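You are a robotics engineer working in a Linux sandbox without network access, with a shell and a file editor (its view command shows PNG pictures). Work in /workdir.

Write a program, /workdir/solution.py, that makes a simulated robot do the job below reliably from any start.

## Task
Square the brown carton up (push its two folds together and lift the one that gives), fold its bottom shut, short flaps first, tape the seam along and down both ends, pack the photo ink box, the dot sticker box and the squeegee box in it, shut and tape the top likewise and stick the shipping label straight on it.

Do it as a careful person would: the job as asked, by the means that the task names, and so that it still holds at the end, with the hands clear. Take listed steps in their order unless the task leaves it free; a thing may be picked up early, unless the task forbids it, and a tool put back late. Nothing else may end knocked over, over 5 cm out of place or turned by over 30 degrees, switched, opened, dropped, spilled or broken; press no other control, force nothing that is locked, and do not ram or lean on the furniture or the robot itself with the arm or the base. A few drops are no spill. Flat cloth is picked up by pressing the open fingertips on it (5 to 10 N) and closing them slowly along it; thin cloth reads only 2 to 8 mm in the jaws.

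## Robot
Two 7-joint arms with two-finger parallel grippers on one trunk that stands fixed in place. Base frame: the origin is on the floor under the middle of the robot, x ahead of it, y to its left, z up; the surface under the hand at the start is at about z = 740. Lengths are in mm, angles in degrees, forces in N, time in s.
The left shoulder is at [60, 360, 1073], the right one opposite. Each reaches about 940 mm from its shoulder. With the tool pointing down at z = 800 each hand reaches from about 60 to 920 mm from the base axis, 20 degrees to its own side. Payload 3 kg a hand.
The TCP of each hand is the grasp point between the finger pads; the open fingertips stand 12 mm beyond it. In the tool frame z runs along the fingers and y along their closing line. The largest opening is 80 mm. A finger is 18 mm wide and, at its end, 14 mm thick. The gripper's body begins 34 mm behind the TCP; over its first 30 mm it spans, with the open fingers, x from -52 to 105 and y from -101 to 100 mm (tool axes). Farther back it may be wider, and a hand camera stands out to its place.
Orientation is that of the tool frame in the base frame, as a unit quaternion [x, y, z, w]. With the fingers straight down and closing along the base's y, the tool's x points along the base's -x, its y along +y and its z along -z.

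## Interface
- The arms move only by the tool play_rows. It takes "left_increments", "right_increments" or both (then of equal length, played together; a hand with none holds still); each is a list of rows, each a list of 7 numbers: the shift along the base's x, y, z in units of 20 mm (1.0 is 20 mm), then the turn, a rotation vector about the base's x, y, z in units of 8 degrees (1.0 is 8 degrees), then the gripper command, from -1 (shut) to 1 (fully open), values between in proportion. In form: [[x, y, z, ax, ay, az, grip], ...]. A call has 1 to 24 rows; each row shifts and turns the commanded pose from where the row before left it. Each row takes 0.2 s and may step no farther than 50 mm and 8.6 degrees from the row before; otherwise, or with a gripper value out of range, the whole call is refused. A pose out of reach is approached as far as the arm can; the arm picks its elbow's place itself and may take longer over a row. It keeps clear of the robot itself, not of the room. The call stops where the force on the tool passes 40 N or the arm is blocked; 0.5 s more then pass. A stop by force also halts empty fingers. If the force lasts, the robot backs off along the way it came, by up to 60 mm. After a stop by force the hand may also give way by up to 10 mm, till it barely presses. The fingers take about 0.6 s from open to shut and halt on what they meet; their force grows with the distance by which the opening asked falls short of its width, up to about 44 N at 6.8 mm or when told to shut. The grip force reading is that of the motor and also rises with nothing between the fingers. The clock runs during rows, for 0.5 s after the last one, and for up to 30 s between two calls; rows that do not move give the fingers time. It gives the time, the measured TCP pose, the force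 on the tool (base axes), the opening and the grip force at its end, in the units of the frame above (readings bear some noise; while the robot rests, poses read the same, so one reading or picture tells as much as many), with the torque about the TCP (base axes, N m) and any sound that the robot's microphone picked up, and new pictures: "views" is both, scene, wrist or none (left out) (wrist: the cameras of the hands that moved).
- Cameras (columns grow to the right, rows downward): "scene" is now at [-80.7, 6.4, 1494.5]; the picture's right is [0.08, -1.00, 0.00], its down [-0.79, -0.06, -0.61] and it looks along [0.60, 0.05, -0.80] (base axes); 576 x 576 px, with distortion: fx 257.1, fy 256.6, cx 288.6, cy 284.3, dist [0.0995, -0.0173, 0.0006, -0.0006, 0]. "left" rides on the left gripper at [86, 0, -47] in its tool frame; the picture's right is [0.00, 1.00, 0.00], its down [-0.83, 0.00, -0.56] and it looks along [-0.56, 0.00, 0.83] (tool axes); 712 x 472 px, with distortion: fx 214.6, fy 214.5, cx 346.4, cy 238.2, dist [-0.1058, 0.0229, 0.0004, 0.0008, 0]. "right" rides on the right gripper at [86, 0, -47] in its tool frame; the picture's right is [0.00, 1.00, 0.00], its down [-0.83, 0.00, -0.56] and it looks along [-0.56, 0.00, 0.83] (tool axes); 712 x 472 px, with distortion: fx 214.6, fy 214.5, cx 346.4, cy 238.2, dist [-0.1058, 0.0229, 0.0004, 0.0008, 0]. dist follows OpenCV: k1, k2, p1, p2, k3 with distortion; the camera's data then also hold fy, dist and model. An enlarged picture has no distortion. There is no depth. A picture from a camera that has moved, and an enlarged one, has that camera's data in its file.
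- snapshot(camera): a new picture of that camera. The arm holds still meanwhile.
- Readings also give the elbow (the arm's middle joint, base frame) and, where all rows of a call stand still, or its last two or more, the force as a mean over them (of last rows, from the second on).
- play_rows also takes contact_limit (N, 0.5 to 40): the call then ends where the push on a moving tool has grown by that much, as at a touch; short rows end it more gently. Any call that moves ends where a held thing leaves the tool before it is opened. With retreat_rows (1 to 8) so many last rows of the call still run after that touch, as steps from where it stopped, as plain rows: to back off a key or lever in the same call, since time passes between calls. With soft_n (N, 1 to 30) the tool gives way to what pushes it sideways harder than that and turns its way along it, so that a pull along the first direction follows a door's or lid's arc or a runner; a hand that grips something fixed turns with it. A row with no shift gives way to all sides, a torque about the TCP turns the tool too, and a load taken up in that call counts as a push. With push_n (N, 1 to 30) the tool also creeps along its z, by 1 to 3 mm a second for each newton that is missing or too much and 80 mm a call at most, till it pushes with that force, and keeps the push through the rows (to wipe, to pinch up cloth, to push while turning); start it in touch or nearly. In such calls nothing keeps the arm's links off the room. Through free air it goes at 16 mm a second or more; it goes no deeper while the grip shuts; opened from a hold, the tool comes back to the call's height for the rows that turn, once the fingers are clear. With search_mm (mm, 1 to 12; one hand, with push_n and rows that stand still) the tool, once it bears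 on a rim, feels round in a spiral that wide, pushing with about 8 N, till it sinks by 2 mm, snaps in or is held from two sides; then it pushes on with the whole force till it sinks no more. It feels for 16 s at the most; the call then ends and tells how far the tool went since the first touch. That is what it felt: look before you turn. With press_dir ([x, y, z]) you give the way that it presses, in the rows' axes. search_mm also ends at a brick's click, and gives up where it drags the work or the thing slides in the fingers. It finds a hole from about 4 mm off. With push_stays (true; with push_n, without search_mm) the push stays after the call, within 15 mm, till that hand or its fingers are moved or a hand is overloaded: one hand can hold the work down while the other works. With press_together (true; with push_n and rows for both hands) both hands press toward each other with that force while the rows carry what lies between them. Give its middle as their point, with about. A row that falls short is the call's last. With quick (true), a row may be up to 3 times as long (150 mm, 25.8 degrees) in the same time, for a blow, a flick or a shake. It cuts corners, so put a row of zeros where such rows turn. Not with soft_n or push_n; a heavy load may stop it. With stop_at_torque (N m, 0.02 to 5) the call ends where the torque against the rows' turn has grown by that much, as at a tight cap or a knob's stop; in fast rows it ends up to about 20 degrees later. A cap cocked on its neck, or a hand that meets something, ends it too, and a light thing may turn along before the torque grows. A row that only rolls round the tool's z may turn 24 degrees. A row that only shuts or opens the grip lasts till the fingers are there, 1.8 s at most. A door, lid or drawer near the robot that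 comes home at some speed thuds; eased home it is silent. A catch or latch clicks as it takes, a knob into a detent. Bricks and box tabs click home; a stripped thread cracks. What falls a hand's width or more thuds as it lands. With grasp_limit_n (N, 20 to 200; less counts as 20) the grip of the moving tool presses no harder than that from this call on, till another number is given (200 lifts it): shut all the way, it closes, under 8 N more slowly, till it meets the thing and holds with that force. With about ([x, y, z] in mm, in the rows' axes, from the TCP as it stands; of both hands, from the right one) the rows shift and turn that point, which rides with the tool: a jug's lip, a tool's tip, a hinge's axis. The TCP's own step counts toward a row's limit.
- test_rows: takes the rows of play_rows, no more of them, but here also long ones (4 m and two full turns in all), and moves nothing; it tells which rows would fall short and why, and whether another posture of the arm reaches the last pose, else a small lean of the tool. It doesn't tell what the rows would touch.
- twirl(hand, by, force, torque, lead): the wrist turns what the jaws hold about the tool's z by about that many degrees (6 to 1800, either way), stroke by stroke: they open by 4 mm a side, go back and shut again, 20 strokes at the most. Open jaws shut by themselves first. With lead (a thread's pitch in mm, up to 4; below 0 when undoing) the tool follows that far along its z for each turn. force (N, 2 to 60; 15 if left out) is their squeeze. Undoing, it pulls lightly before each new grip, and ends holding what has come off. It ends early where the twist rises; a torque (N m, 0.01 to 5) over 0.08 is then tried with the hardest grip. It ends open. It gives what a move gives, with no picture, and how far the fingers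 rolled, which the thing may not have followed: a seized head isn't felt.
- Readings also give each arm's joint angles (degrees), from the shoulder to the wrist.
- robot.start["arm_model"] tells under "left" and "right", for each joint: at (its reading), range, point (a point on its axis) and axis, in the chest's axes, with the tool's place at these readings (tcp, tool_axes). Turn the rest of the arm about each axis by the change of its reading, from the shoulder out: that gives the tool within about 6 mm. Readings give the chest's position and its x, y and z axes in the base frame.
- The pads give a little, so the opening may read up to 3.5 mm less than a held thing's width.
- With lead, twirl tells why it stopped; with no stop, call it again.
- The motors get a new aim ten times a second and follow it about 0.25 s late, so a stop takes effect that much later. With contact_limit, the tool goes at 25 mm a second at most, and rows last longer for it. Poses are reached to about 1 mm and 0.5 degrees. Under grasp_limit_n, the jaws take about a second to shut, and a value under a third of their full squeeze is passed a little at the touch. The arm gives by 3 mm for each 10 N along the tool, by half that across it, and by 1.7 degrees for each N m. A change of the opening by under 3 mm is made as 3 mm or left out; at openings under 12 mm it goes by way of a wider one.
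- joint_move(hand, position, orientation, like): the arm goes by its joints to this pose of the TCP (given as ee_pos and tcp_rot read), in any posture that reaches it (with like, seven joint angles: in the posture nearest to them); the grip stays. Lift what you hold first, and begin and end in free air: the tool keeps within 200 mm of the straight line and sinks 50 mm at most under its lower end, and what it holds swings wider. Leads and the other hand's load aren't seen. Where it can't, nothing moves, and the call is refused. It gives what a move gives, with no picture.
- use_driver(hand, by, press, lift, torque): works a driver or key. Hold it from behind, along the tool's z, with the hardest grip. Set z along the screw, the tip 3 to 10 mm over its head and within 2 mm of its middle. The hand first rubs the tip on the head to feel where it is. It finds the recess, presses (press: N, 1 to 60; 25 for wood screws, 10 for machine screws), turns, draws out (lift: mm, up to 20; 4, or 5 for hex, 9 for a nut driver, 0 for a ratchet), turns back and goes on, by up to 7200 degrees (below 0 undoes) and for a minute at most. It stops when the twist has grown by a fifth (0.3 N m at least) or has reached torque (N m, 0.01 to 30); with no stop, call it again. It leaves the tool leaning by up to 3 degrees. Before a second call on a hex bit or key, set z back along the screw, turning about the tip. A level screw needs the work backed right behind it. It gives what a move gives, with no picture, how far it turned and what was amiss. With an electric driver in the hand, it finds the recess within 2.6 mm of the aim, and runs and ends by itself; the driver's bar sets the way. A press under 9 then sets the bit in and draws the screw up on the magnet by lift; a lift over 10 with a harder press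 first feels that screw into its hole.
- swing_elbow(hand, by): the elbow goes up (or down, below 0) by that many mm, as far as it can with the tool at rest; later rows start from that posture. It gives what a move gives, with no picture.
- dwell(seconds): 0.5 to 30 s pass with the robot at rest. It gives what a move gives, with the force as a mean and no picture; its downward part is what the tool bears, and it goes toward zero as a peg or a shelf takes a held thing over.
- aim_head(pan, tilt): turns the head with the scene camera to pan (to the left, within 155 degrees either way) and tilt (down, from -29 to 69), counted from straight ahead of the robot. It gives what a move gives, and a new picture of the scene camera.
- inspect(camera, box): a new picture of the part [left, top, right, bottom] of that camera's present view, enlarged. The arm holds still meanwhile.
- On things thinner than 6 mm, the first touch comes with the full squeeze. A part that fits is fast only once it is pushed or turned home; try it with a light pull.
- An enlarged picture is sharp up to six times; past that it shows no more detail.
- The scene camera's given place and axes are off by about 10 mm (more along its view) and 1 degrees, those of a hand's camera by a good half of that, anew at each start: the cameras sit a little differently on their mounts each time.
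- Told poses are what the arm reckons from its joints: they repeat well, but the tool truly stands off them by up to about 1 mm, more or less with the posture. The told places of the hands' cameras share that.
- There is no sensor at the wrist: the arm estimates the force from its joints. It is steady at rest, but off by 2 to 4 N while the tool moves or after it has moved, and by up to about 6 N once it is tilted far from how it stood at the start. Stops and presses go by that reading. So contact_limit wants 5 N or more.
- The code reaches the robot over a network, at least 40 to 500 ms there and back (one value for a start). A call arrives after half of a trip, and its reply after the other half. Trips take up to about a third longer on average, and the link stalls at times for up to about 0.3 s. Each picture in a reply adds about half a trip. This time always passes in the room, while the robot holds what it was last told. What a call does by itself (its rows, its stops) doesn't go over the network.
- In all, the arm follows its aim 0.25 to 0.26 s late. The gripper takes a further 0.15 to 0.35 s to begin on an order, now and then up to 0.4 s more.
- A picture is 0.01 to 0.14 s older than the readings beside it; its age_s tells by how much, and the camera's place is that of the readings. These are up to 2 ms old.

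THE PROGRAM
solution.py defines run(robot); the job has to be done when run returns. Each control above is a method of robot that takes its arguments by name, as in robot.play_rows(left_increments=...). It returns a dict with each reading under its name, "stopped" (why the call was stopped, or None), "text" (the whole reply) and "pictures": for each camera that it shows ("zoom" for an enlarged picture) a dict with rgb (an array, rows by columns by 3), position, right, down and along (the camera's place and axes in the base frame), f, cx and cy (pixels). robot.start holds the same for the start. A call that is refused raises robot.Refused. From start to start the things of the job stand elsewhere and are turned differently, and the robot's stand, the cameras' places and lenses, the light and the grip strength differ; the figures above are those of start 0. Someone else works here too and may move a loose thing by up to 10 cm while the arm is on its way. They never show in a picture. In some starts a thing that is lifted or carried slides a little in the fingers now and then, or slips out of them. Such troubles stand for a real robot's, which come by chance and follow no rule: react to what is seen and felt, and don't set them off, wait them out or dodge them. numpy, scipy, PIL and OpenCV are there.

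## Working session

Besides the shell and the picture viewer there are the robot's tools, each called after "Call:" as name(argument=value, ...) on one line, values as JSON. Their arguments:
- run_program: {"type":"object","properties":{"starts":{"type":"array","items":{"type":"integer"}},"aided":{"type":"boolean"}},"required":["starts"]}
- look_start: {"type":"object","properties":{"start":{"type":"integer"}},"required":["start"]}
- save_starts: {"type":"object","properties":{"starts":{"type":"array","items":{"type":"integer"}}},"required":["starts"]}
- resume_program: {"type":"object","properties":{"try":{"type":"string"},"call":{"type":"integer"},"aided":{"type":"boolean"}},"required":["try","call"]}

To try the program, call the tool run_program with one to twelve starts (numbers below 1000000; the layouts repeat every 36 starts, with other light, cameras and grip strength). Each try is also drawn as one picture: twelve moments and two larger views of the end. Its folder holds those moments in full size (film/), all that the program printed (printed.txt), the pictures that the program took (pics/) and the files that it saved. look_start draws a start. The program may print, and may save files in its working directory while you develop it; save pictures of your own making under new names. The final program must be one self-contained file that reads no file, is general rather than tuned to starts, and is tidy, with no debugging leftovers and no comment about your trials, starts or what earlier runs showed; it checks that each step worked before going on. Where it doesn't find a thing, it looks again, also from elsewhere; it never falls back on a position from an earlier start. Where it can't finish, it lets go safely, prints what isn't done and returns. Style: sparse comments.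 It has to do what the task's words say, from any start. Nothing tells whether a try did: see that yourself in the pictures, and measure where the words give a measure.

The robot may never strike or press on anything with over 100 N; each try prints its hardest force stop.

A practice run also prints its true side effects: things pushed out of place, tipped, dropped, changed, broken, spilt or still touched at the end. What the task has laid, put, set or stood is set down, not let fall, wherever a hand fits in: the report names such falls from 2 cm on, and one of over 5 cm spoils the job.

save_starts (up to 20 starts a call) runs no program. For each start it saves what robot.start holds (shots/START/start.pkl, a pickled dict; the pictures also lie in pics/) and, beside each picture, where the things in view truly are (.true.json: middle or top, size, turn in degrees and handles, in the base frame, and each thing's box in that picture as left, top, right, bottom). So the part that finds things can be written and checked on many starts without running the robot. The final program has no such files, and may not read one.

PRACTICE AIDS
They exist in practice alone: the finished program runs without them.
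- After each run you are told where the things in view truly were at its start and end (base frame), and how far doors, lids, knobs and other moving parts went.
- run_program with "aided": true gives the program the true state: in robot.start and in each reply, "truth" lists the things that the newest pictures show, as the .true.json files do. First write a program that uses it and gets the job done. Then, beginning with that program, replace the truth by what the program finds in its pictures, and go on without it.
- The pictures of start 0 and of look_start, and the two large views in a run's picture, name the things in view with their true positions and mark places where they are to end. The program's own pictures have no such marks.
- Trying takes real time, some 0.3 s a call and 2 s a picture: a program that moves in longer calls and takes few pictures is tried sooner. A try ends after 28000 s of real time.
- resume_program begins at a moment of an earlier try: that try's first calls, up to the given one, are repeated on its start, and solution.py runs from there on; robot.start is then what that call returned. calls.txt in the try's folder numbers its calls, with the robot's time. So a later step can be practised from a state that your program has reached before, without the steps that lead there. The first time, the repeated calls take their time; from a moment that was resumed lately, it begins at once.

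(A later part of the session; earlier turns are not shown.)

```bash
cd /workdir && cat src/60_pack.py src/70_label.py src/90_run.py
```

```text
    def flip(self):
        """Clamps the carton by its ends and turns it over onto the packing place."""
        k=self.carton; bot=self.bot; goal=self.goal=self.packing_place()
        def yaw(): return k.yaw+(k.skew-90)/2
        def before(squeeze): return clamp_hands(k.middle+Z*100,yaw(),0,46,squeeze)
        def after(squeeze,z=0): return clamp_hands(goal.middle+Z*(85+z),goal.yaw,180,-36,squeeze)
        def carry(mid,mid_yaw,way):
            steps=[clamp_hands(k.middle+(mid-k.middle)*x*x+Z*(100+110*x),yaw()+(mid_yaw-yaw())*x,0,46-10*x,6) for x in ease(10)]
            steps+=[clamp_hands(mid+Z*210,mid_yaw,way*180*x,36-66*x,6) for x in ease(27)]
            return steps+[clamp_hands(goal.middle+(mid-goal.middle)*x*x+Z*(94+116*x),goal.yaw+(mid_yaw-goal.yaw)*x,180,6*x-36,6) for x in 1-ease(11)]
        def path(how): return [before(-20),before(0)]+carry(*how)[::3]+[after(0),after(-40,120)]
        mids=[(k.middle+goal.middle)/2+vec(x,0,0) for x in (0,-50)]
        ways=[(mid,self.outward(mid)+a,way) for a,way in ((-37,1),(-25,1),(-50,1),(-37,-1),(-25,-1),(-12,1),(-12,-1)) for mid in mids]
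        how=bot.best(((path(how),how) for how in ways),self.ceiling)[1]
        self.hover(k,lambda:path(how))
        bot.go(before(0),step=10); bot.go(before(6),step=3); bot.play(carry(*how))
        bot.go(after(4),step=3); bot.go(after(-5),step=5); bot.go(after(-30,30)); bot.go(after(-40,120))
        self.carton=goal; self.look(goal)

    def flare(self):
        """Bends all four top flaps outward, opposite ones together, so that a hand gets down to the floor."""
        k=self.carton; bot=self.bot
        for long in (0,1):
            def hands(*args): return flare_hands(k,long,*args)
            pair=slice(2*long,2*long+2)
            if k.flaps[pair].max()<-45: continue
            self.hover(k,lambda:[hands(-8,40),hands(-8),hands(60),hands(118),hands(43,100)])
            bot.go(hands(-8),step=25)
            bot.play([hands(a) for a in 126*ease(14)-8]); bot.play([hands(a) for a in 118-75*ease(7)]); bot.go(hands(43,100))
            k.flaps[pair]=-62
            if long: bot.go(dict(left=shifted(bot.aim['left'],k.left*150+Z*30)))
        bot.ready([dict(left=ASIDE['left'])],self.ceiling); self.look(k)
        expect(k.flaps.max()<-45,'a top flap still stands')

    def slide(self,goal):
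        """Clamps the carton by its ends and slides it to that place."""
        k=self.carton; bot=self.bot; self.goal=goal; height,*how=(70,180,-46) if k.stance=='upright' else (100,0,46)
        def hands(x,squeeze,z=0): return clamp_hands(k.middle+(goal.middle-k.middle)*x+Z*(height+z),k.yaw+(goal.yaw-k.yaw)*x,*how,squeeze)
        self.hover(k,lambda:[hands(0,-20),hands(0,0),hands(1,0),hands(1,-30,130)])
        bot.go(hands(0,0),step=10); bot.go(hands(0,4),step=3); bot.go(hands(1,4),step=20); bot.go(hands(1,-5),step=5); bot.go(hands(1,-30,130))
        k.middle,k.yaw=goal.middle,goal.yaw; self.look(k)

    def way_out(self,grasp,things,away):
        """The slant of the way out of a grasp that has the most room, and that room."""
        ways=[]; floor=hand_points(grasp)[-len(PALM):,2].min()-TABLE
        for slant in (0*Z,unit(away)*0.6,-grasp[1][:,2]*(1,1,0)):
            gap=clearance([lifted(grasp,slant,z) for z in (0,22,50,85,120)],things)
            ways.append((min(gap,floor,12),slant))
            if gap>=12 or gap<0 and clearance([grasp],things)<0: break
        return max(ways,key=lambda way:way[0])
    def grasps(self,h,block,hows,k,things,room=4,spare=10):
        """(room, how, way out) for those ways of taking a box that fit, given as (turn, tilt, offset, roll, camera low)."""
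        found=[]; things=things+k.plates()+self.bot.room
        for how in hows:
            grasp=block_hand(block,*how); reach=self.bot.arm[h].spare(grasp)
            if reach>spare:
                gap,out=self.way_out(grasp,things,block.middle-k.middle)
                if gap>room: found.append((gap+min(reach,25)/2-how[1]/20-abs(how[2])/10-abs(how[3])/3,how,out))
        found.sort(key=lambda x:-x[0]); tried=max(self.troubles-1,0)%max(len(found),1)
        return found[tried:]+found[:tried]
    def packing_grasps(self,block,k,things,*margins):
        turns=range(0,360,90 if block.size[0]<65 else 180)
        return self.grasps('right',block,[(a,tilt,offset,0,False) for a in turns for tilt,offset in ((14,5),(22,12))],k,things,*margins)
    def moving_grasps(self,block,things):
        """Grasps with either hand; where no square one fits, askew ones at the nearer end, to which the box turns as the jaws shut."""
        end=11-block.size[0]/2; rolls=(0,-10,10)
        square=itertools.product((0,180),(0,15,30,42),(0,-20,20) if block.size[0]>65 else (0,),rolls,(False,True))
        askew=itertools.product([a+b for a in (0,180) for b in (0,-12,12,-22,22)],(0,15,30,42),(end,),rolls,(False,))
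        for hows,spare in ((list(square),10),(list(askew),3)):
            found=[(*grasp,h) for h in HANDS for grasp in self.grasps(h,block,hows,self.carton,things,4,spare)]
            if found: break
        return sorted(found,key=lambda x:-x[0])
    def pick(self,h,block,how,out,onward):
        def path():
            grasp=block_hand(block,*how)
            return [{h:pose} for pose in (lifted(grasp,out,70),lifted(grasp,out,26),grasp,lifted(grasp,out,22,0),lifted(grasp,out,110,0))]
        bot=self.bot; moved=f'the {block.name} has moved'
        bot.approach(path()+onward,self.ceiling); expect(self.stays(block),moved)
        bot.go(path()[0]); expect(self.stays(block),moved); steps=path()
        bot.go(steps[1]); self.close_in(steps[2]); bot.grip(h,0)
        expect(abs(bot.width(h)-block.size[1 if squared(how[0])%180==0 else 0])<6,f'the {block.name} is not in the fingers')
        self.held=h,shifted(steps[2][h],0,0)
        for step in steps[3+(not out.any()):]: bot.go(step,step=30)
    def set_down(self,h,pose,slack=18):
        bot=self.bot; bot.go({h:shifted(pose,Z*(slack+17))},step=30); bot.go({h:shifted(pose,-Z*2)},step=10,contact_limit=7)
        expect(bot.pose(h)[0][2]-pose[0][2]<slack,'something is in the way of the box')
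        bot.grip(h,min(80,bot.width(h)+14)); self.held=None; bot.go({h:shifted(bot.aim[h],Z*60)},step=20)

    def rake(self,block):
        """Pushes a box that the hands can't get round to where they can."""
        bot=self.bot; things=self.others(block); fixed=things+self.carton.plates()+bot.room; choices=[]
        for angle,tilt,pull in itertools.product(block.yaw+np.arange(0,360,45),(0,12,25,38),(50,90)):
            toward=heading(angle); behind=((block.outline()-block.middle)@toward).max()+(block.size[2]-7)*np.tan(np.radians(tilt))+13
            poses=[tip(block.middle+toward*x+Z*z,lean(toward,tilt),30) for x,z in ((behind,70),(behind,35),(behind,7),(behind-pull-12,7),(behind-pull-6,70))]
            there=block.like(middle=block.middle-toward*pull); reach,h=max((bot.spare([{h:p} for p in poses]),h) for h in HANDS)
            gap=min([clearance(poses,fixed)+8]+[box.distance(there.outline()).min() for box in fixed])
            if reach>6 and gap>4: choices.append((min(gap,12)+min(reach,20)/2+pull/20+5*abs(cos(2*(angle-block.yaw))),h,poses,there))
        for _,h,poses,there in sorted(choices,key=lambda c:-c[0]):
            if not self.moving_grasps(there,things): continue
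            plan=bot.plan([{**ASIDE,h:poses[0]}]+[{h:p} for p in poses[1:]],self.ceiling); was=block.like()
            if plan.score<3: continue
            bot.enter(plan); self.look(block); expect(block.near(was,6,6),f'the {block.name} has moved')
            for pose,step in zip(poses,(40,30,10,10,20)): bot.go({h:shifted(pose,block.middle-was.middle)},step=step)
            block.middle=there.middle
            return self.look(block)
        raise Trouble(f'the {block.name} is out of reach')
    def spots(self,block,k):
        """Places near a box from which it can be packed into this carton, clear of the work on the carton."""
        things=self.others(block); feet=np.vstack([c.outline() for c in (k,self.carton,self.taping_place('upright'))])
        places=[self.place(along,back) for along in range(50,531,20) for back in range(60,421,20)]
        for middle,angle in itertools.product(sorted(places,key=lambda p:norm(p-block.middle)),(90,65,115)):
            there=block.like(middle=middle,yaw=k.yaw+angle)
            if there.box().distance(feet).min()<42 or min(box.distance(there.outline()).min() for box in things)<30: continue
            if self.packing_grasps(there,k,things,10,28): yield there
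    def restage(self,block,k):
        """Brings a box to a place from which it can be packed, with either hand."""
        bot=self.bot; things=self.others(block); grasps=self.moving_grasps(block,things)
        if not grasps: return self.rake(block)
        spots=list(itertools.islice(self.spots(block,k),0,24,4)); things+=self.carton.plates()+bot.room
        def choices():
            for (_,how,out,h),there,half_turn in itertools.product(grasps[:10],spots,(0,180)):
                put=shifted(block_hand(there,squared(how[0])+half_turn,how[1],how[2],0,how[4]),0,0); grasp=block_hand(block,*how)
                onward=[{h:p} for p in (bot.raised(h,grasp,self.ceiling),bot.raised(h,put,self.ceiling),put)]
                if bot.arm[h].spare(put)>10 and clearance([shifted(put,Z*z,80) for z in (0,50,100)],things)>5:
                    yield [{**ASIDE,h:lifted(grasp,out,70)},{h:grasp}]+onward,(h,how,out,onward,there)
        plan,choice=bot.best(itertools.islice(choices(),24),self.ceiling)
        if not plan or plan.score<3: return self.rake(block)
        h,how,out,onward,there=choice; bot.ready([{OTHER[h]:ASIDE[OTHER[h]]}],self.ceiling); self.pick(h,block,how,out,onward)
        bot.go({h:shifted(onward[0][h],0,0)}); bot.go(onward[1],step=35); self.set_down(h,onward[2][h]); bot.go({h:shifted(onward[1][h],0,80)})
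        block.middle,block.yaw=there.middle,there.yaw; self.look(block)
    def tidy(self):
        """While the carton is still flat, moves those boxes that could not be packed from where they lie."""
        for _ in range(7):
            k=self.packing_place().like(flaps=vec(*[-62]*4))
            awkward=[b for b in map(self.blocks.get,ITEMS) if not self.packing_grasps(b,k,self.others(b),6,16)]
            if not awkward: return
            self.restage(awkward[-1],k)

    def pack(self,name):
        """The ink box goes to the left end, tipped so that the hand stays in the middle; the others are stacked beside it."""
        k=self.carton; bot=self.bot; block=self.blocks[name]
        along,roll,base=(60,24,2*CARD) if name=='photo ink box' else (0,0,CARD+self.packed.get('dot sticker box',0))
        def put(how):
            width,height=block.size[1:]; tipped=turn(k.far,roll); R=tipped@lean(k.far,how[1],False)
            middle=k.middle+k.left*along+Z*(base+width/2*sin(roll)+height/2*cos(roll))
            return middle+tipped@(Z*(height/2-14)+k.far*how[2])-12*R[:,2],R,0
        def choices():
            grasps=self.packing_grasps(block,k,self.others(block))
            for through,(_,how,out) in itertools.product((True,False),grasps):
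                grasp=block_hand(block,*how); onward=right_only([shifted(lifted(grasp,out,110,0),Z*60),shifted(put(how),Z*170),put(how)]*through)
                yield right_only([lifted(grasp,out,70),grasp])+onward,(how,out,onward)
        for _ in range(3):
            bot.ready([dict(left=ASIDE['left'])],self.ceiling); self.look(block)
            plan,choice=bot.best(choices(),self.ceiling)
            if plan and plan.score>3: break
            self.restage(block,k)
        else: raise Trouble(f'the {name} is out of reach')
        how=choice[0]; self.pick('right',block,*choice)
        bot.approach(right_only([shifted(put(how),Z*170),put(how)]),self.ceiling+10); self.look(k)
        bot.go(dict(right=shifted(put(how),Z*150))); self.set_down('right',put(how),98-base-block.size[2])
        bot.go(dict(right=shifted(put(how),Z*170,80)))
        expect(self.shows_inside(name,[self.eye.snapshot('right')]),f'the {name} does not show in the carton')
        self.packed[name]=self.blocks.pop(name).size[2]
    def shows_inside(self,name,views):
        rim=np.array([self.carton.at(along,across) for along in (-100,100) for across in (-70,70)])
        return self.carton.stance=='upright' and any(area_within(view,PAINT[name],rim)>100 for view in views)

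    def make_room(self,feeder):
        """Slides the carton out of the way of the hand that fetches the label."""
        k=self.carton; passing=[feeder_hand(feeder,1,x,z,40) for x,z in ((-20,0),(-25,72))]; spot=k.middle-self.corner
        if clearance(passing,k.plates())>8: return
        def steps(c): return [clamp_hands(c.middle+Z*70,c.yaw,180,-46,-30),dict(left=lay_hand(c,1,39,12),right=dab_hand(c,-45,0))]
        self.slide(self.choose((spot@self.along+15,spot@self.back),lambda middle:k.like(middle=middle),steps,passing=passing))
    def label(self):
        """Peels the label off the feeder by its free end, lays it along the near top flap, far end first, and presses it down."""
        k=self.carton; bot=self.bot; feeder=self.blocks['label feeder']; self.look(feeder); self.make_room(feeder)
        def fetch(*where): return dict(left=feeder_hand(feeder,*where))
        def lay(*where): return dict(left=lay_hand(k,*where))
        def press(*where): return dict(right=dab_hand(k,*where))
        def path(side):
            carry=[fetch(side,16,0),fetch(side,-40,170),lay(side,60,130),lay(side,39,12),press(-45,0),lay(side,160,120),press(48,0)]
            return [{**fetch(side,-20,0,40),**press(-120,120)}]+carry
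        sides=[side for side in (1,-1) if side>0 or clearance([feeder_hand(feeder,side,-20,0,40)],k.plates())>8]
        side=bot.best([(path(side),side) for side in sides],self.ceiling)[1]
        self.hover(feeder,lambda:path(side))
        bot.go(fetch(side,16,0,40),step=10); bot.go(fetch(side,16,5),hold=3)
        for x,z in ((12,12),(4,24),(-6,42),(-25,72)): bot.go(fetch(side,x,z),step=8)
        expect(bot.width('left')>0.15,'the label is not in the fingers')
        bot.go(fetch(side,-40,170),step=20); bot.go(lay(side,60,130),step=30,swing=6); self.look(k)
        for where in ((20,100,40),(8,78,40),(14,66,40),(26,45,40),(36,25,42),(39,14,45)): bot.go(lay(side,*where),step=8)
        def dab(along):
            bot.go(press(along,12)); bot.go(press(along,-2.5),step=6)
        dab(-45); bot.go(press(-45,12)); dab(-18)
        bot.go(lay(side,39,22,45,16),hold=2); bot.go(lay(side,80,24,45,16),step=6); bot.go(lay(side,160,120,45,16))
        for last,along in ((-18,4),(4,26),(26,48)): bot.go(press(last,12)); dab(along)
        bot.go(press(48,20)); bot.go(press(-60,110)); self.look(k)
        label=Label(k.at(0,-36),k.yaw+90); match=locate(label,self.eye.views(label,60))
        expect(match.sure and match.thing.near(label,25,6),'the label is not straight on the carton')

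    def square_up(self):
        if self.carton.stance=='lying':
            if self.carton.skew<10: self.drag(); self.tidy()
            if self.carton.skew<25: self.open_up()
            self.stand()
        if abs(self.carton.skew-90)>=7: self.square()
    def seal(self):
        k=self.carton
        if k.flaps[:2].min()<40: self.fold_short()
        goal=self.taping_place(k.stance,k.flaps)
        if not k.near(goal,20,5): self.slide(goal)
        self.fold_long(); self.take_gun(); self.tape(); self.taped.add(k.stance); self.park_gun()
    def shut(self):
        if self.carton.stance not in self.taped: self.seal()
        self.check_tape()
    def turn_over(self):
        if self.carton.stance=='inverted': self.flip()
    def fill(self,name):
        if name in self.packed: return
        if self.carton.flaps.max()>=-45: self.flare()
        self.pack(name)

    def let_go(self):
        """Puts back what the hands carry, opens them and draws them out of the work."""
        bot=self.bot
        with contextlib.suppress(Trouble):
            if self.grip and bot.width('right')>15: bot.go(dict(right=shifted(bot.aim['right'],Z*20)),step=10); self.park_gun()
        with contextlib.suppress(Trouble):
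            if self.held and bot.width(self.held[0])>15: bot.ready([dict([self.held[:1]+(shifted(self.held[1],Z*60),)])],self.ceiling); self.set_down(*self.held)
        holding=[h for h in HANDS if bot.aim[h][2]==0 and bot.width(h)>0.8]
        with contextlib.suppress(Trouble):
            if holding: bot.go({h:shifted(bot.aim[h],Z*(TABLE+30-bot.aim[h][0][2])) for h in holding},contact_limit=7)
        with contextlib.suppress(Trouble):
            if holding: bot.go({h:shifted(bot.aim[h],0,min(80,bot.width(h)+30)) for h in holding},hold=2)
        self.hold_gun(None); self.held=None
        for h in HANDS:
            p,R,_=pose=bot.aim[h]
            with contextlib.suppress(Trouble):
                if p[2]<self.ceiling: bot.go({h:shifted(pose,Z*(10+60*max(R[2,2],0))-60*R[:,2])},step=15)
    def recover(self):
        """Lets go, and finds everything anew."""
        self.let_go()
        if not self.carton: return
        lost={thing.name:thing.faces() for thing in self.blocks.values()}; views=[]
        lost.update({Carton.name:[self.carton]+[self.goal]*(self.goal not in (None,self.carton)),Gun.name:[self.gun]})
        for more in self.tour():
            views+=more
            for name,shapes in list(lost.items()):
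                found=self.seek(shapes,views)
                if found: vars(lost.pop(name)[0]).update(vars(found))
            if not lost: return
        for name in set(lost)&set(ITEMS):
            if self.shows_inside(name,views): del lost[name],self.blocks[name]; self.packed[name]=0
        expect(not lost,'not in view: '+', '.join(lost))
    def steps(self):
        steps=[('find the things',self.survey),('square the carton up',self.square_up),('shut and tape the bottom',self.shut),('turn the carton over',self.turn_over)]
        steps+=[(f'pack the {name}',functools.partial(self.fill,name)) for name in ITEMS]
        return steps+[('shut and tape the top',self.shut),('stick the label on',self.label),('put the tape gun back',self.return_gun)]
    def work(self):
        """Takes the steps in turn, each a few times if need be, and returns those that are left undone."""
        steps=self.steps()
        while steps and self.troubles<5:
            try:
                if self.troubles: self.recover()
                steps[0][1](); del steps[0]; self.troubles=0
            except Trouble as trouble:
                print(f'Trying to {steps[0][0]}: {trouble}'); self.troubles+=1
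        return [name for name,_ in steps]

def run(robot):
    job=Job(robot); undone=job.work()
    if undone: job.let_go()
    with contextlib.suppress(Trouble): job.bot.ready([ASIDE],job.ceiling)
    print('Not done: '+'; '.join(undone) if undone else 'The carton is packed, taped and labelled.')
```

```bash
cd /workdir && ls dev && cat dev/build.py dev/harness.py dev/log.sh dev/ed.py && cat dev/x_gun.py
```

```text
bik.py
build.py
cam.py
col.py
corners.json
ed.py
fake.py
harness.py
kin.py
layouts.json
lg.py
lib0.py
log.sh
looks.py
mk.sh
mont.py
off.py
over.py
plan.py
see.py
show.py
sim.py
tc.json
x_gun.py
x_lim.py
x_open.py
x_pry.py
z.sh
import sys,glob,py_compile
src=''.join(open(f).read() for f in sorted(glob.glob('/workdir/src/*.py')))+open('/workdir/dev/harness.py').read()+''.join(open('/workdir/dev/'+f).read() for f in sys.argv[2:])
open('/workdir/solution.py','w').write(src+'\ndef run(robot): dev_run(robot,%s)\n'%(sys.argv[1] if len(sys.argv)>1 else ''))
py_compile.compile('/workdir/solution.py',doraise=True); print('built')

import json,pickle,time,copy,traceback
T00=time.time()
def note(*a):
    with open('dev.txt','a') as f: print(*a,file=f)
def rr(v,n=0): return np.round(np.asarray(v,float),n).tolist() if n else np.round(np.asarray(v,float)).astype(int).tolist()
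def things(r):
    t=r.get('truth',[]); t=t['things'] if isinstance(t,dict) else t
    return {x['name']:x for x in t}
class Count:
    def __init__(s,r,n): s.r=r; s.n=n; s.start=r.start; s.Refused=r.Refused; s.truth={}; s.fresh={}
    def __getattr__(s,k):
        f=getattr(s.r,k)
        def g(**kw):
            try: x=f(**kw)
            except s.Refused as e: note(s.n,k,'REFUSED',e); raise
            s.n+=1; s.fresh.update(things(x) if x.get('pictures') else {})
            if 'left_ee_pos' in x:
                hs=[h for h in HANDS if h+'_increments' in kw or kw.get('hand')==h]
                who=[q.name+':%d'%q.lineno for q in traceback.extract_stack() if q.name in STAGE_NAMES][-1:]
                note(s.n,k[:4],'t%.0f'%x['t'],*who,*['%s%s e%s F%s M%s w%.1f q%s'%(h[0],rr(x[h+'_ee_pos']),rr(x[h+'_ee_pos']-(vec(*kw['position']) if 'position' in kw else s.bot.aim[h][0]),1),rr(x[h+'_wrist_force']),rr(x[h+'_torque'],2),x[h+'_grip_width'],rr(x[h+'_joint angles'])) for h in hs],x.get('heard',''),x['stopped'] or '')
            return x
        return g
def true_carton(T,k):
    """Best effort reading of the truth into a copy of the carton."""
    k=copy.deepcopy(k); g=lambda n:T.get('brown carton '+n); c=T.get('brown carton')
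    if g('left wall'): k.skew=g('left wall')['now']
    elif g('back wall'): k.skew=180-g('back wall')['now']
    sk=k.skew
    if c: k.yaw+=wrap(c['yaw']-k.yaw,180)
    u,v=-k.left,k.far
    if k.stance=='lying':
        if c: k.middle=on_table(c['centre'])
        return k
    sg=1 if k.stance=='inverted' else -1
    if sg<0: k.skew=180-sk
    side=75*(u*cos(k.skew)+v*sin(k.skew))+1.75*v; est=[]
    if c: est.append(on_table(c['centre'])+sg*side)
    if g('back wall'): est.append(on_table(g('back wall')['centre'])-sg*side)
    if est: k.middle=np.mean(est,0)
    end='bottom' if sg>0 else 'top'
    for i,n in enumerate(('left','right','back','front') if sg>0 else ('left','right','front','back')):
        if g('%s %s flap'%(n,end)): k.flaps[i]=g('%s %s flap'%(n,end))['now']
    return k
def say(k): return '%s %s yaw%.1f sk%.0f %s'%(k.stance[:3],rr(k.middle[:2],1),k.yaw,k.skew,rr(k.flaps))
def fill(job,L):
    job.corner=vec(*L['corner']); job.along,job.back=heading(-45),heading(45); job.carton=Carton(L['carton'],L['carton'][2])
    for n,a in zip(SIZES,('ink','dot','squeegee','feeder')): job.blocks[n]=(Feeder if a=='feeder' else Block)(n,L[a],L[a][2])
    job.gun=Gun(job.corner+vec(622,-399,0),50); furnish(job)
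def furnish(job):
    keep=table_corner; globals()['table_corner']=lambda v:(job.corner,bearing(job.along)); job.find_table(None); globals()['table_corner']=keep
def true_thing(T,x):
    if isinstance(x,Carton): return true_carton(T,x)
    x=x.like(); t=T.get('red tape gun' if isinstance(x,Gun) else 'shipping label' if isinstance(x,Label) else x.name)
    if t: x.middle=vec(*t['centre']) if isinstance(x,Label) else on_table(t['handles'][0] if isinstance(x,Gun) else t['centre']); x.yaw+=wrap(t['yaw']-x.yaw,x.PERIOD); x.tilt=t['tilt']; return x
STEPS=['drag','tidy','open_up','stand','square','fold_short','fold_long','take_gun','tape','park_gun','check_tape','flip','flare','pack_all','fold_short','slide_top','fold_long','take_gun','tape','park_gun','check_tape','label','return_gun']
FINE=set(STEPS)-{'pack_all','slide_top'}|{'pack','survey','recover','slide'}
STAGE_NAMES=FINE|{'pick','move_gun','restage','roll','rake','set_down','let_go','tour'}
def pack_all(job):
    for name in ITEMS: job.pack(name)
Job.pack_all=pack_all
Job.slide_top=lambda j:j.slide(j.taping_place('upright',j.carton.flaps))
def project(pic,P):
    P=np.asarray(P,float); d=P-np.array(pic['position']); w=d@np.array(pic['along'])
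    x,y=d@np.array(pic['right'])/w,d@np.array(pic['down'])/w
    k1,k2=pic.get('dist',np.zeros(5))[:2]; r=x*x+y*y; g=1+k1*r+k2*r*r
    return np.stack([pic['f']*x*g+pic['cx'],pic['f']*y*g+pic['cy']],-1)
def thaw(v):
    if isinstance(v,dict) and '_c' in v: c=globals()[v['_c']]; o=c.__new__(c); o.__dict__.update(copy.deepcopy({a:b for a,b in v.items() if a!='_c'})); return o
    return {a:thaw(b) for a,b in v.items()} if isinstance(v,dict) else v
def freeze(v):
    if isinstance(v,Thing): return dict(copy.deepcopy(v.__dict__),_c=type(v).__name__)
    return {a:freeze(b) for a,b in v.items()} if isinstance(v,dict) else v
def stage(): return ([q.name for q in traceback.extract_stack() if q.name in STAGE_NAMES] or ['?'])[-1]
def versus(T,x):
    if not T or isinstance(x,HeldGun): return ''
    t=true_thing(T,x)
    if t is None: return 'no truth'
    e='err%s %.1f'%(rr(((x.middle-t.middle)@spin(t.yaw))[:2],1),wrap(x.yaw-t.yaw,180))
    return e+(' sk%.0f fl%s tilt%s'%(x.skew-t.skew,rr(x.flaps-t.flaps),T.get('brown carton',{}).get('tilt')) if isinstance(x,Carton) else ' tilt%s'%t.tilt)
def dev_run(robot,resume=None,stop=None,then=None,only=None):
    """resume: (run folder, call number of a checkpoint); stop: (fine step, count)"""
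    S=pickle.load(open('/workdir/runs/%s/step%03d.pkl'%resume,'rb')) if resume else None
    r=Count(robot,S['n'] if S else 0); G=globals()
    if S: r.start=dict(S['start'],**{a:v for a,v in (r.start if 'left_ee_pos' in r.start else r.dwell(seconds=0.5)).items() if a!='pictures'})
    start=S['start'] if S else {a:r.start[a] for a in ('arm_model','chest position','pictures')}; start['pictures']={'scene':start['pictures']['scene']}
    state=dict(top=S['top'] if S else 0,done=list(S['done']) if S else [],skip=list(S['done']) if S else [],count={})
    view0=Eye.view
    def view(s,camera,picture):
        v=view0(s,camera,picture); v.raw=picture; v.last={a:x for a,x in s.bot.last.items() if a not in('pictures','truth')}; return v
    Eye.view=view
    def dump(tag,V,guess=None):
        pickle.dump(dict(tag=tag,shots=[(v.camera,v.raw) for v in V],truth=r.fresh,guess=freeze(guess),last=V[0].last,mounts=job.eye.mounts,tones=job.eye.tones),open('look%03d.pkl'%r.n,'wb')); return V
    views0=Eye.views
    def views(s,thing,*a): r.fresh={}; return dump(stage(),views0(s,thing,*a),thing)
    Eye.views=views; tour0=Job.tour
    def tour(s):
        r.fresh={}
        for V in tour0(s): yield dump('tour',V)
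    Job.tour=tour; locate0=locate
    def located(thing,V):
        m=locate0(thing,V); x=m.thing
        note('   look',r.n,say(x) if isinstance(x,Carton) else '%s %s yaw%.1f'%(x.name,rr(x.middle[:2],1),x.yaw),'moved',rr((x.middle-thing.middle)[:2]),rr(x.yaw-thing.yaw),'| %d/%d %s'%(m.agree,m.belied,'sure' if m.sure else 'WRONG' if m.wrong else 'UNSURE'),versus(r.fresh,x)); return m
    G['locate']=located; seek0=Job.seek
    def seek(s,shapes,V):
        x=seek0(s,shapes,V); note('   seek',shapes[0].name,x and (say(x) if isinstance(x,Carton) else rr(np.r_[x.middle[:2],x.yaw,getattr(x,'size',[])]),versus(r.fresh,x))); return x
    Job.seek=seek; grip0=Job.look_at_grip
    def look_at_grip(s):
        grip0(s); p,R,_=s.bot.pose('right'); t=r.fresh.get('red tape gun'); m,A=HeldGun((p,R),s.grip).pose()
        note('   grip',rr(s.grip[0],1),'turn %.1f'%Rotation.from_matrix(s.grip[1]@Gun.GRIP[1].T).as_rotvec(degrees=True)[1],*(['true handle',rr((vec(*t['handles'][0])-m)@A,1),'centre',rr((vec(*t['centre'])-m)@A,1)] if t else []))
    Job.look_at_grip=look_at_grip
    for fn in ('shares','area_within'):
        def logged(*a,f=G[fn],fn=fn):
            x=f(*a); x=list(x) if fn=='shares' else x; note('  ',fn,rr(x,2)); return x
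        G[fn]=logged
    job=Job(r); bot=r.bot=job.bot; enter=bot.enter
    def loud(plan): plan and note('   plan %.0f'%plan.score,plan.order,*['%s:%s%.0f'%(h[0],'g' if w.glide else 'j' if h in plan.entry else '-',w.score) for h,w in plan.ways.items()]); enter(plan)
    bot.enter=loud
    if S:
        job.__dict__.update(thaw(S['job'])); bot.aim=S['aim']; bot.arm['right'].load=S['load']; job.eye.tones=S['tones']; furnish(job)
        for c,m in S['mounts'].items(): job.eye.mounts[c][:]=m
    class Stop(Exception): pass
    def checkpoint():
        try: checkpoint0()
        except Exception as e: note('NO CHECKPOINT',repr(e))
    def checkpoint0():
        pickle.dump(dict(n=r.n,start=start,top=state['top'],done=state['done'],aim=bot.aim,last={a:x for a,x in bot.last.items() if a not in('pictures','truth')},load=bot.arm['right'].load,mounts=job.eye.mounts,tones=job.eye.tones,job=freeze({a:v for a,v in job.__dict__.items() if a not in FINE|{'bot','eye','steps','views'}})),open('step%03d.pkl'%r.n,'wb'))
    def wrap_step(name):
        f=getattr(job,name)
        def g(*a):
            if name in state['skip']: state['skip'].remove(name); return
            state['skip']=[]
            if name=='recover': state['done']=[]; checkpoint()
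            try: f(*a)
            except Trouble as t:
                note('   TROUBLE',r.n,name,t); print('[%d %s]'%(r.n,name),end=' '); raise
            state['done'].append(name); checkpoint(); note('==',name,*a,'call',r.n,'real %.0f'%(time.time()-T00),say(job.carton) if job.carton else '')
            if name=='survey': note('   survey',*['%s %s;'%(x.name[:6],versus(r.fresh,x)) for x in (job.carton,job.gun,*job.blocks.values())],rr(job.corner),'%.1f'%bearing(job.along))
            state['count'][name]=state['count'].get(name,0)+1
            if stop==(name,state['count'][name]): raise Stop
        setattr(job,name,g)
    for name in FINE: wrap_step(name)
    def top(i,f):
        def g(): f(); state.update(top=i+1,done=[],skip=[])
        return g
    steps=[(n,top(i,f)) for i,(n,f) in enumerate(job.steps())][state['top']:]; job.steps=lambda:steps
    G['Job']=lambda robot:job
    try: only(job) if only else main(r)
    except Stop: pass
    except Exception as e: print('CRASH',repr(e),[(q.name,q.lineno) for q in traceback.extract_tb(e.__traceback__)][1:])
    if then: then(job)
    try:
        x=robot.snapshot(camera='scene'); T=things(x); json.dump(T,open('end.json','w'))
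        robot.aim_head(pan=150,tilt=-29)
    except Exception as e: note('END',repr(e))
    print('t',bot.last['t'],'real %.0f'%(time.time()-T00))
main=run
#!/bin/sh
# log.sh run from to
awk -v a=$2 -v b=$3 '$1 ~ /^[0-9]+$/ {n=$1} n>=a && n<=b' /workdir/runs/$1/dev.txt | sed 's/ q\[[^]]*\]//g; s/, /,/g; s/ play / /' | cut -c1-${4:-170}
def sub(f,a,b,n=None):
    import glob
    f=glob.glob('/workdir/src/%s*'%f)[0] if f[0].isdigit() else '/workdir/'+f
    s=open(f).read(); assert a in s,(f,a); open(f,'w').write(s.replace(a,b))
def between(f,a,b,new):
    import glob
    f=glob.glob('/workdir/src/%s*'%f)[0] if f[0].isdigit() else '/workdir/'+f
    s=open(f).read(); i=s.index(a); j=s.index(b,i+1) if b else len(s); open(f,'w').write(s[:i]+new+s[j:])
def truly(job,tag):
    r=job.bot.robot; r.fresh={}
    for c in ('scene','right'): r.snapshot(camera=c)
    t=r.fresh.get('red tape gun'); note('   TRUE',tag,t and (t['centre'],t['yaw'],t['tilt'],t['handles'])); return t
def f(job):
    bot=job.bot; job.survey(); gun=job.gun
    job.take_gun(); home=gun.like()
    gun.middle,gun.yaw=job.place(700,150),130; job.park_gun(); job.look(gun); truly(job,'turned')
    def R(p): return dict(right=p)
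    def attempt(tag,fn):
        try: fn()
        except Trouble as t: note('   FAILED',tag,t); bot.grip('right',60); bot.go(R(shifted(bot.aim['right'],Z*100)))
        job.look(gun)
    def pinch(point,angle,z,opening):
        p=gun.middle+spin(gun.yaw)@point+Z*z; g=p,lean(heading(gun.yaw+angle),0,False),opening
        plans=[(right_only([shifted(x,Z*80),x]),x) for x in (g,(g[0],g[1]@spin(180),opening))]
        plan,g=bot.best(plans,job.ceiling); bot.enter(plan); bot.go(R(shifted(g,Z*40))); bot.go(R(g),step=10,contact_limit=10); bot.grip('right',0); return shifted(bot.aim['right'],0,0)
    def roller():
        g=pinch(Gun.ROLLER,-25,45,44); truly(job,'roller pinched')
        bot.go(R(shifted(g,-job.back*70)),step=8); truly(job,'towed across')
        bot.go(R(shifted(g,-job.back*70+Z*40)),step=8); truly(job,'lifted 40')
        bot.go(R(shifted(g,-job.back*70)),step=8); bot.go(R(shifted(g,-job.back*30-job.along*40)),step=8); truly(job,'towed back')
        bot.grip('right',44); bot.go(R(shifted(bot.aim['right'],Z*100)))
    attempt('roller',roller)
    def boss():
        g=pinch(vec(130,26.6,0),0,54+12,60); truly(job,'boss pinched')
        bot.go(R(shifted(g,Z*30)),step=8); truly(job,'boss lifted'); bot.go(R(g),step=8); bot.grip('right',60); bot.go(R(shifted(g,Z*100,60)))
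    attempt('boss',boss)
    def hang():
        g=gun.grasp(-30,0,False); g2=g[0],g[1]@spin(180),60
        plan,g=bot.best([(right_only([shifted(x,Z*80),x,shifted(x,Z*290+heading(gun.yaw)*100)]),x) for x in (g,g2)],job.ceiling); bot.enter(plan)
        bot.go(R(shifted(g,Z*40))); bot.go(R(g),step=10,contact_limit=10); bot.grip('right',0,grasp_limit_n=20); g=shifted(g,0,0)
        for z,x in ((60,5),(150,40),(230,80),(310,100)): bot.go(R(shifted(g,Z*z+heading(gun.yaw)*x)),step=15); truly(job,'hang %d'%z)
        top=bot.aim['right']
        for a in (-30,30,0): bot.go(R((top[0],turn(heading(gun.yaw-90),a)@top[1],0))); truly(job,'swing %d'%a)
        for z,x in ((230,80),(150,40),(60,5),(0,0)): bot.go(R(shifted(g,Z*z+heading(gun.yaw)*x)),step=12); truly(job,'lay %d'%z)
        bot.grip('right',60,grasp_limit_n=200); bot.go(R(shifted(g,Z*100,60)))
    attempt('hang',hang)
```

```bash
cd /workdir && ls runs | tail -30 && cat dev/sim.py && cat dev/show.py dev/over.py
```

```text
069_start106
069_start107
069_start110
069_start116
070_start102
071_start27
072_start102
073_start111
073_start112
073_start113
073_start114
073_start115
073_start118
073_start119
073_start120
073_start121
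073_start123
073_start124
073_start125
074_start111
074_start112
074_start113
074_start114
074_start115
074_start118
074_start119
074_start120
074_start121
074_start123
075_start1
import glob,sys,os
exec(compile(''.join(open(f).read() for f in sorted(glob.glob('/workdir/src/*.py')))+open('/workdir/dev/harness.py').read(),'all','exec'))
LAYOUTS=json.load(open('/workdir/dev/layouts.json'))
np.set_printoptions(precision=1,suppress=True,linewidth=200)
class Fake:
    class Refused(Exception): pass
    def __init__(s,n):
        s.start=pickle.load(open('/workdir/shots/%d/start.pkl'%n,'rb')); s.arm={h:Arm(s.start['arm_model'][h],np.array(s.start['chest position']),SIDE[h]) for h in HANDS}
        s.q={h:np.array(s.start[h+'_joint angles'])[None] for h in HANDS}; s.g={h:80 for h in HANDS}; s.t=0
        s.cmd={h:[x[0] for x in s.arm[h].forward(s.q[h])[:2]] for h in HANDS}; s.start=dict(s.start,**s.read()); s.job=None; s.reset()
    def reset(s): s.mg=99; s.gap=99; s.err=0; s.near=(99,''); s.jm=0; s.scores=[]
    def read(s):
        o={'t':s.t,'stopped':None,'text':''}
        for h in HANDS: o.update({h+'_ee_pos':list(s.cmd[h][0]),h+'_tcp_rot':list(Rotation.from_matrix(s.cmd[h][1]).as_quat()),h+'_wrist_force':[0,0,0],h+'_grip_width':s.g[h],h+'_grip_force':25,h+'_joint angles':list(s.q[h][0])})
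        return o
    def play_rows(s,**kw):
        rows={h:np.array(kw[h+'_increments']) for h in HANDS if h+'_increments' in kw}; n=len(next(iter(rows.values())))
        for i in range(n):
            for h in rows:
                r=rows[h][i]; assert norm(r[:3])<=2.5 and norm(r[3:6])<=8.6/8,'step %s'%r
                p,R=s.cmd[h]; s.cmd[h]=p+r[:3]*20,Rotation.from_rotvec(np.radians(r[3:6]*8)).as_matrix()@R; s.g[h]=(r[6]+1)*40
                s.q[h],e,st=s.arm[h].solve(s.cmd[h],s.q[h],3); s.err=max(s.err,e[0]); s.mg=min(s.mg,s.arm[h].comfort(s.q[h],st)[0])
                if (i%2 or i==n-1) and s.cmd[h][0][2]<960:
                    P=hand_points((*s.cmd[h],s.g[h])); s.near=min(s.near,(P[-len(PALM):,2].min()-TABLE,h[0]+'table'))
                    for b in s.job.blocks.values():
                        if b.name!=s.skip and norm(b.middle-s.cmd[h][0])<260: s.near=min(s.near,(b.box().distance(P).min(),h[0]+b.name[:3]))
                    if s.skip!='gun' and h=='right': s.near=min(s.near,(min(b.distance(P).min() for b in s.job.gun.boxes()),'gun'))
            s.t+=0.2
            if i%2 or i==n-1: s.gap=min(s.gap,apart(*[s.arm[h].balls(s.arm[h].forward(s.q[h])) for h in HANDS])*1.5+10)
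        s.t+=0.8; return s.read()
    def joint_move(s,hand,position,orientation,like):
        s.q[hand]=np.array(like)[None]; s.cmd[hand]=vec(*position),Rotation.from_quat(orientation).as_matrix(); s.t+=4; s.jm+=1; return s.read()
Eye=lambda bot:None
Job.stays=Job.look=Job.shows_inside=lambda *a:True
Job.look_at_grip=lambda s:None
class Blind:
    def __getattr__(s,k): return lambda *a,**kw:[]
Eye=lambda bot:Blind()
def locate(thing,views): return Match(thing,100,100,0,np.zeros(3))
def fake(n,steps=None,verbose=True):
    r=Fake(n); job=r.job=Job(r); bot=job.bot; fill(job,LAYOUTS[n%36]); out=[]
    enter=bot.enter
    def loud(plan):
        r.scores.append('%.0f'%plan.score+('' if plan.score>=2.5 else '(%.0f,%.0f)'%tuple(w.score for w in plan.ways.values()))); plan.score=max(plan.score,0); enter(plan)
    bot.enter=loud; pick=job.pick; restage=job.restage; rake=job.rake
    def picking(h,block,*a): r.skip=block.name; pick(h,block,*a)
    def restaging(block,k): r.scores.append('(re:'+block.name[:3]); restage(block,k)
    def raking(block): r.scores.append('(rake'); r.skip=block.name; rake(block)
    job.pick=picking; job.restage=restaging; job.rake=raking; job.taped=type('S',(set,),dict(remove=lambda s,x:None))()
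    globals()['expect']=lambda c,why:c or 'fingers' in why or r.scores.append('(FAIL '+why)
    for name in steps or STEPS:
        r.reset(); r.skip='gun' if 'gun' in name or name=='tape' else None; t0=time.time()
        try: getattr(job,name)()
        except Exception as e: out.append('%s ABORT %r'%(name,e)); verbose and traceback.print_exc(); break
        bad=r.mg<4 or r.gap<10 or r.err>5 or r.near[0]<(-2 if name=='open_up' else 3) or any('(' in x and x!='2(' and not(name=='flare' and x[:2]=='2(') for x in r.scores)
        line='%s[%s m%.0f g%.0f e%.0f %s%.0f j%d]'%(name,' '.join(r.scores),r.mg,r.gap,r.err,r.near[1],r.near[0],r.jm)
        if verbose: print('%s t%.0f cpu%.1f'%(line,r.t,time.time()-t0),rr(r.q['left'][0]),rr(r.q['right'][0]))
        if bad: out.append(line)
        if name in ('drag','stand','square','flip','slide') and os.environ.get('AT'): d=job.carton.middle-job.corner; out.append('%s%d,%d,%d'%(name[:2],d@job.along,d@job.back,job.carton.yaw))
    return out,job
def setup(n):
    r=Fake(n); job=r.job=Job(r); bot=job.bot; fill(job,LAYOUTS[n]); r.skip=None; return job,bot
def revive(run,n):
    S=pickle.load(open('/workdir/runs/%s/step%03d.pkl'%(run,n),'rb')); job,bot=setup(0); r=bot.robot; L=S['last']
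    job.__dict__.update(thaw(S['job'])); furnish(job); bot.arm['right'].load=S['load']
    for h in HANDS: r.q[h]=np.array(L[h+'_joint angles'])[None]; r.cmd[h]=[x[0] for x in r.arm[h].forward(r.q[h])[:2]]; r.g[h]=L[h+'_grip_width']
    bot.last=r.read(); bot.aim={h:bot.pose(h)[:2]+S['aim'][h][2:] for h in HANDS}; return job,bot
def limits(bot,h,poses,q=None):
    arm=bot.arm[h]
    if q is None:
        Q=arm.postures(poses[0],bot.joints(h)); _,sc,tr=arm.follow(poses,Q); q=Q[np.minimum(sc,bot.free(tr)).argmax()]
    q=q[None]; w={}
    for i,p in enumerate(poses):
        q,e,st=arm.solve(p,q,2); el=st[2][0,3]; m=np.minimum(q-arm.low,arm.high-q)[0]
        for k,v in [('q%d'%(j+1),m[j]) for j in range(7)]+[('elz',(el[2]-930)/5),('pole',(norm(el[:2]-(-110,0))-160)/3),('room',bot.free(arm.balls(st)[:,None])[0]),('err',99 if e[0]<5 else -50)]:
            w[k]=min(w.get(k,(999,)),(v,i))
    return ' '.join('%s:%.0f@%d%%'%(k,v,100*i/len(poses)) for k,(v,i) in sorted(w.items(),key=lambda x:x[1])[:3] if v<25)
NAMES='l3 l3 l3 l4 l4 l4 l5 l5 l5b l5b l6 l6 l7 l7 l7 h h h h cam blk'.split()
def pair(a,b):
    d=(norm(a[:,:,None]-b[:,None])-Arm.RADII[:,None]-Arm.RADII)[:,:-4,:-4]; i,j,k=np.unravel_index(d.argmin(),d.shape)
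    return '%.0f@%d%%:%s-%s'%(d.min(),100*i/len(a),NAMES[j],NAMES[k])
if __name__=='__main__' and 'LIB' not in globals():
    if len(sys.argv)==2: fake(int(sys.argv[1]))
    else:
        from multiprocessing import Pool
        ns=list(range(36)) if sys.argv[1]=='all' else [int(a) for a in sys.argv[1].split(',')]
        def one(n): return fake(n,STEPS[:int(sys.argv[2])+1],False)[0]
        for n,o in zip(ns,Pool(2).map(one,ns,1)): print(n,rr(LAYOUTS[n]['corner'][:2]),*o)
import sys,pickle,cv2,numpy as np
# show.py run:call[:index] ... -> pics/m.png
tiles=[]
for a in sys.argv[1:]:
    run,call,*idx=a.split(':'); L=pickle.load(open('/workdir/runs/%s/look%03d.pkl'%(run,int(call)),'rb'))
    for i in ([int(x) for x in idx[0]] if idx else range(len(L['shots']))):
        c,p=L['shots'][i]; im=p['rgb'][...,::-1].copy(); im=cv2.resize(im,(int(im.shape[1]*472/im.shape[0]),472))
        cv2.putText(im,'%s %s %s %s'%(run[-3:],call,L['tag'],c),(4,16),0,0.5,(0,0,255),1); tiles.append(im)
rows=[[]]
for t in tiles:
    if sum(x.shape[1] for x in rows[-1])+t.shape[1]>1950: rows.append([])
    rows[-1].append(t)
W=max(sum(x.shape[1] for x in r) for r in rows)
cv2.imwrite('/workdir/pics/m.png',np.vstack([np.pad(np.hstack(r),((0,0),(0,W-sum(x.shape[1] for x in r)),(0,0))) for r in rows]))
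# over.py run:call ... -> pics/m.png with the fitted outline; LIB=1 for functions
import sys,pickle,glob
exec(compile(''.join(open(f).read() for f in sorted(glob.glob('/workdir/src/*.py')))+open('/workdir/dev/harness.py').read(),'all','exec'))
def load(run,call):
    L=pickle.load(open('/workdir/runs/%s/look%03d.pkl'%(run,int(call)),'rb')); S=pickle.load(open(sorted(glob.glob('/workdir/runs/%s/step*.pkl'%run))[0],'rb'))
    bot=Bot(type('R',(),dict(start=dict(S['start'],**L['last'])))); eye=Eye.__new__(Eye); eye.bot=bot; eye.mounts=L['mounts']; eye.tones=L['tones']
    return [eye.view(c,p) for c,p in L['shots']],thaw(L['guess']),L
def draw(view,things,text=''):
    im=np.clip(view.rgb[...,::-1]*(0.6+0.4*view.open[...,None]),0,255).astype(np.uint8).copy()
    for thing in things:
        parts=thing.parts(); rows=view.edges(parts,3); px=view.project(between(np.vstack([c for _,c in parts]),rows))[0]
        for p,r in zip(px,rows): cv2.circle(im,p.astype(int).tolist(),2,(0,255,0) if r[6]>0 and abs(r[5])<2.5 else (0,0,255) if r[8] else (0,255,255),-1)
    im=cv2.resize(im,(int(im.shape[1]*472/im.shape[0]),472)); cv2.putText(im,text,(4,16),0,0.5,(0,0,255),1); return im
def sheet(tiles):
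    rows=[[]]
    for t in tiles:
        if sum(x.shape[1] for x in rows[-1])+t.shape[1]>1950: rows.append([])
        rows[-1].append(t)
    W=max(sum(x.shape[1] for x in r) for r in rows)
    cv2.imwrite('/workdir/pics/m.png',np.vstack([np.pad(np.hstack(r),((0,0),(0,W-sum(x.shape[1] for x in r)),(0,0))) for r in rows]))
if 'LIB' not in globals():
    tiles=[]
    for a in sys.argv[1:]:
        run,call=a.split(':'); V,g,L=load(run,call); m=locate(g,V); print(a,L['tag'],m.agree,m.belied,m.sure,rr(m.unsure,1),say(m.thing) if isinstance(g,Carton) else '',versus(L['truth'],m.thing))
        tiles+=[draw(v,[m.thing],a[4:]+' '+L['tag']) for v in V]
    sheet(tiles)
```

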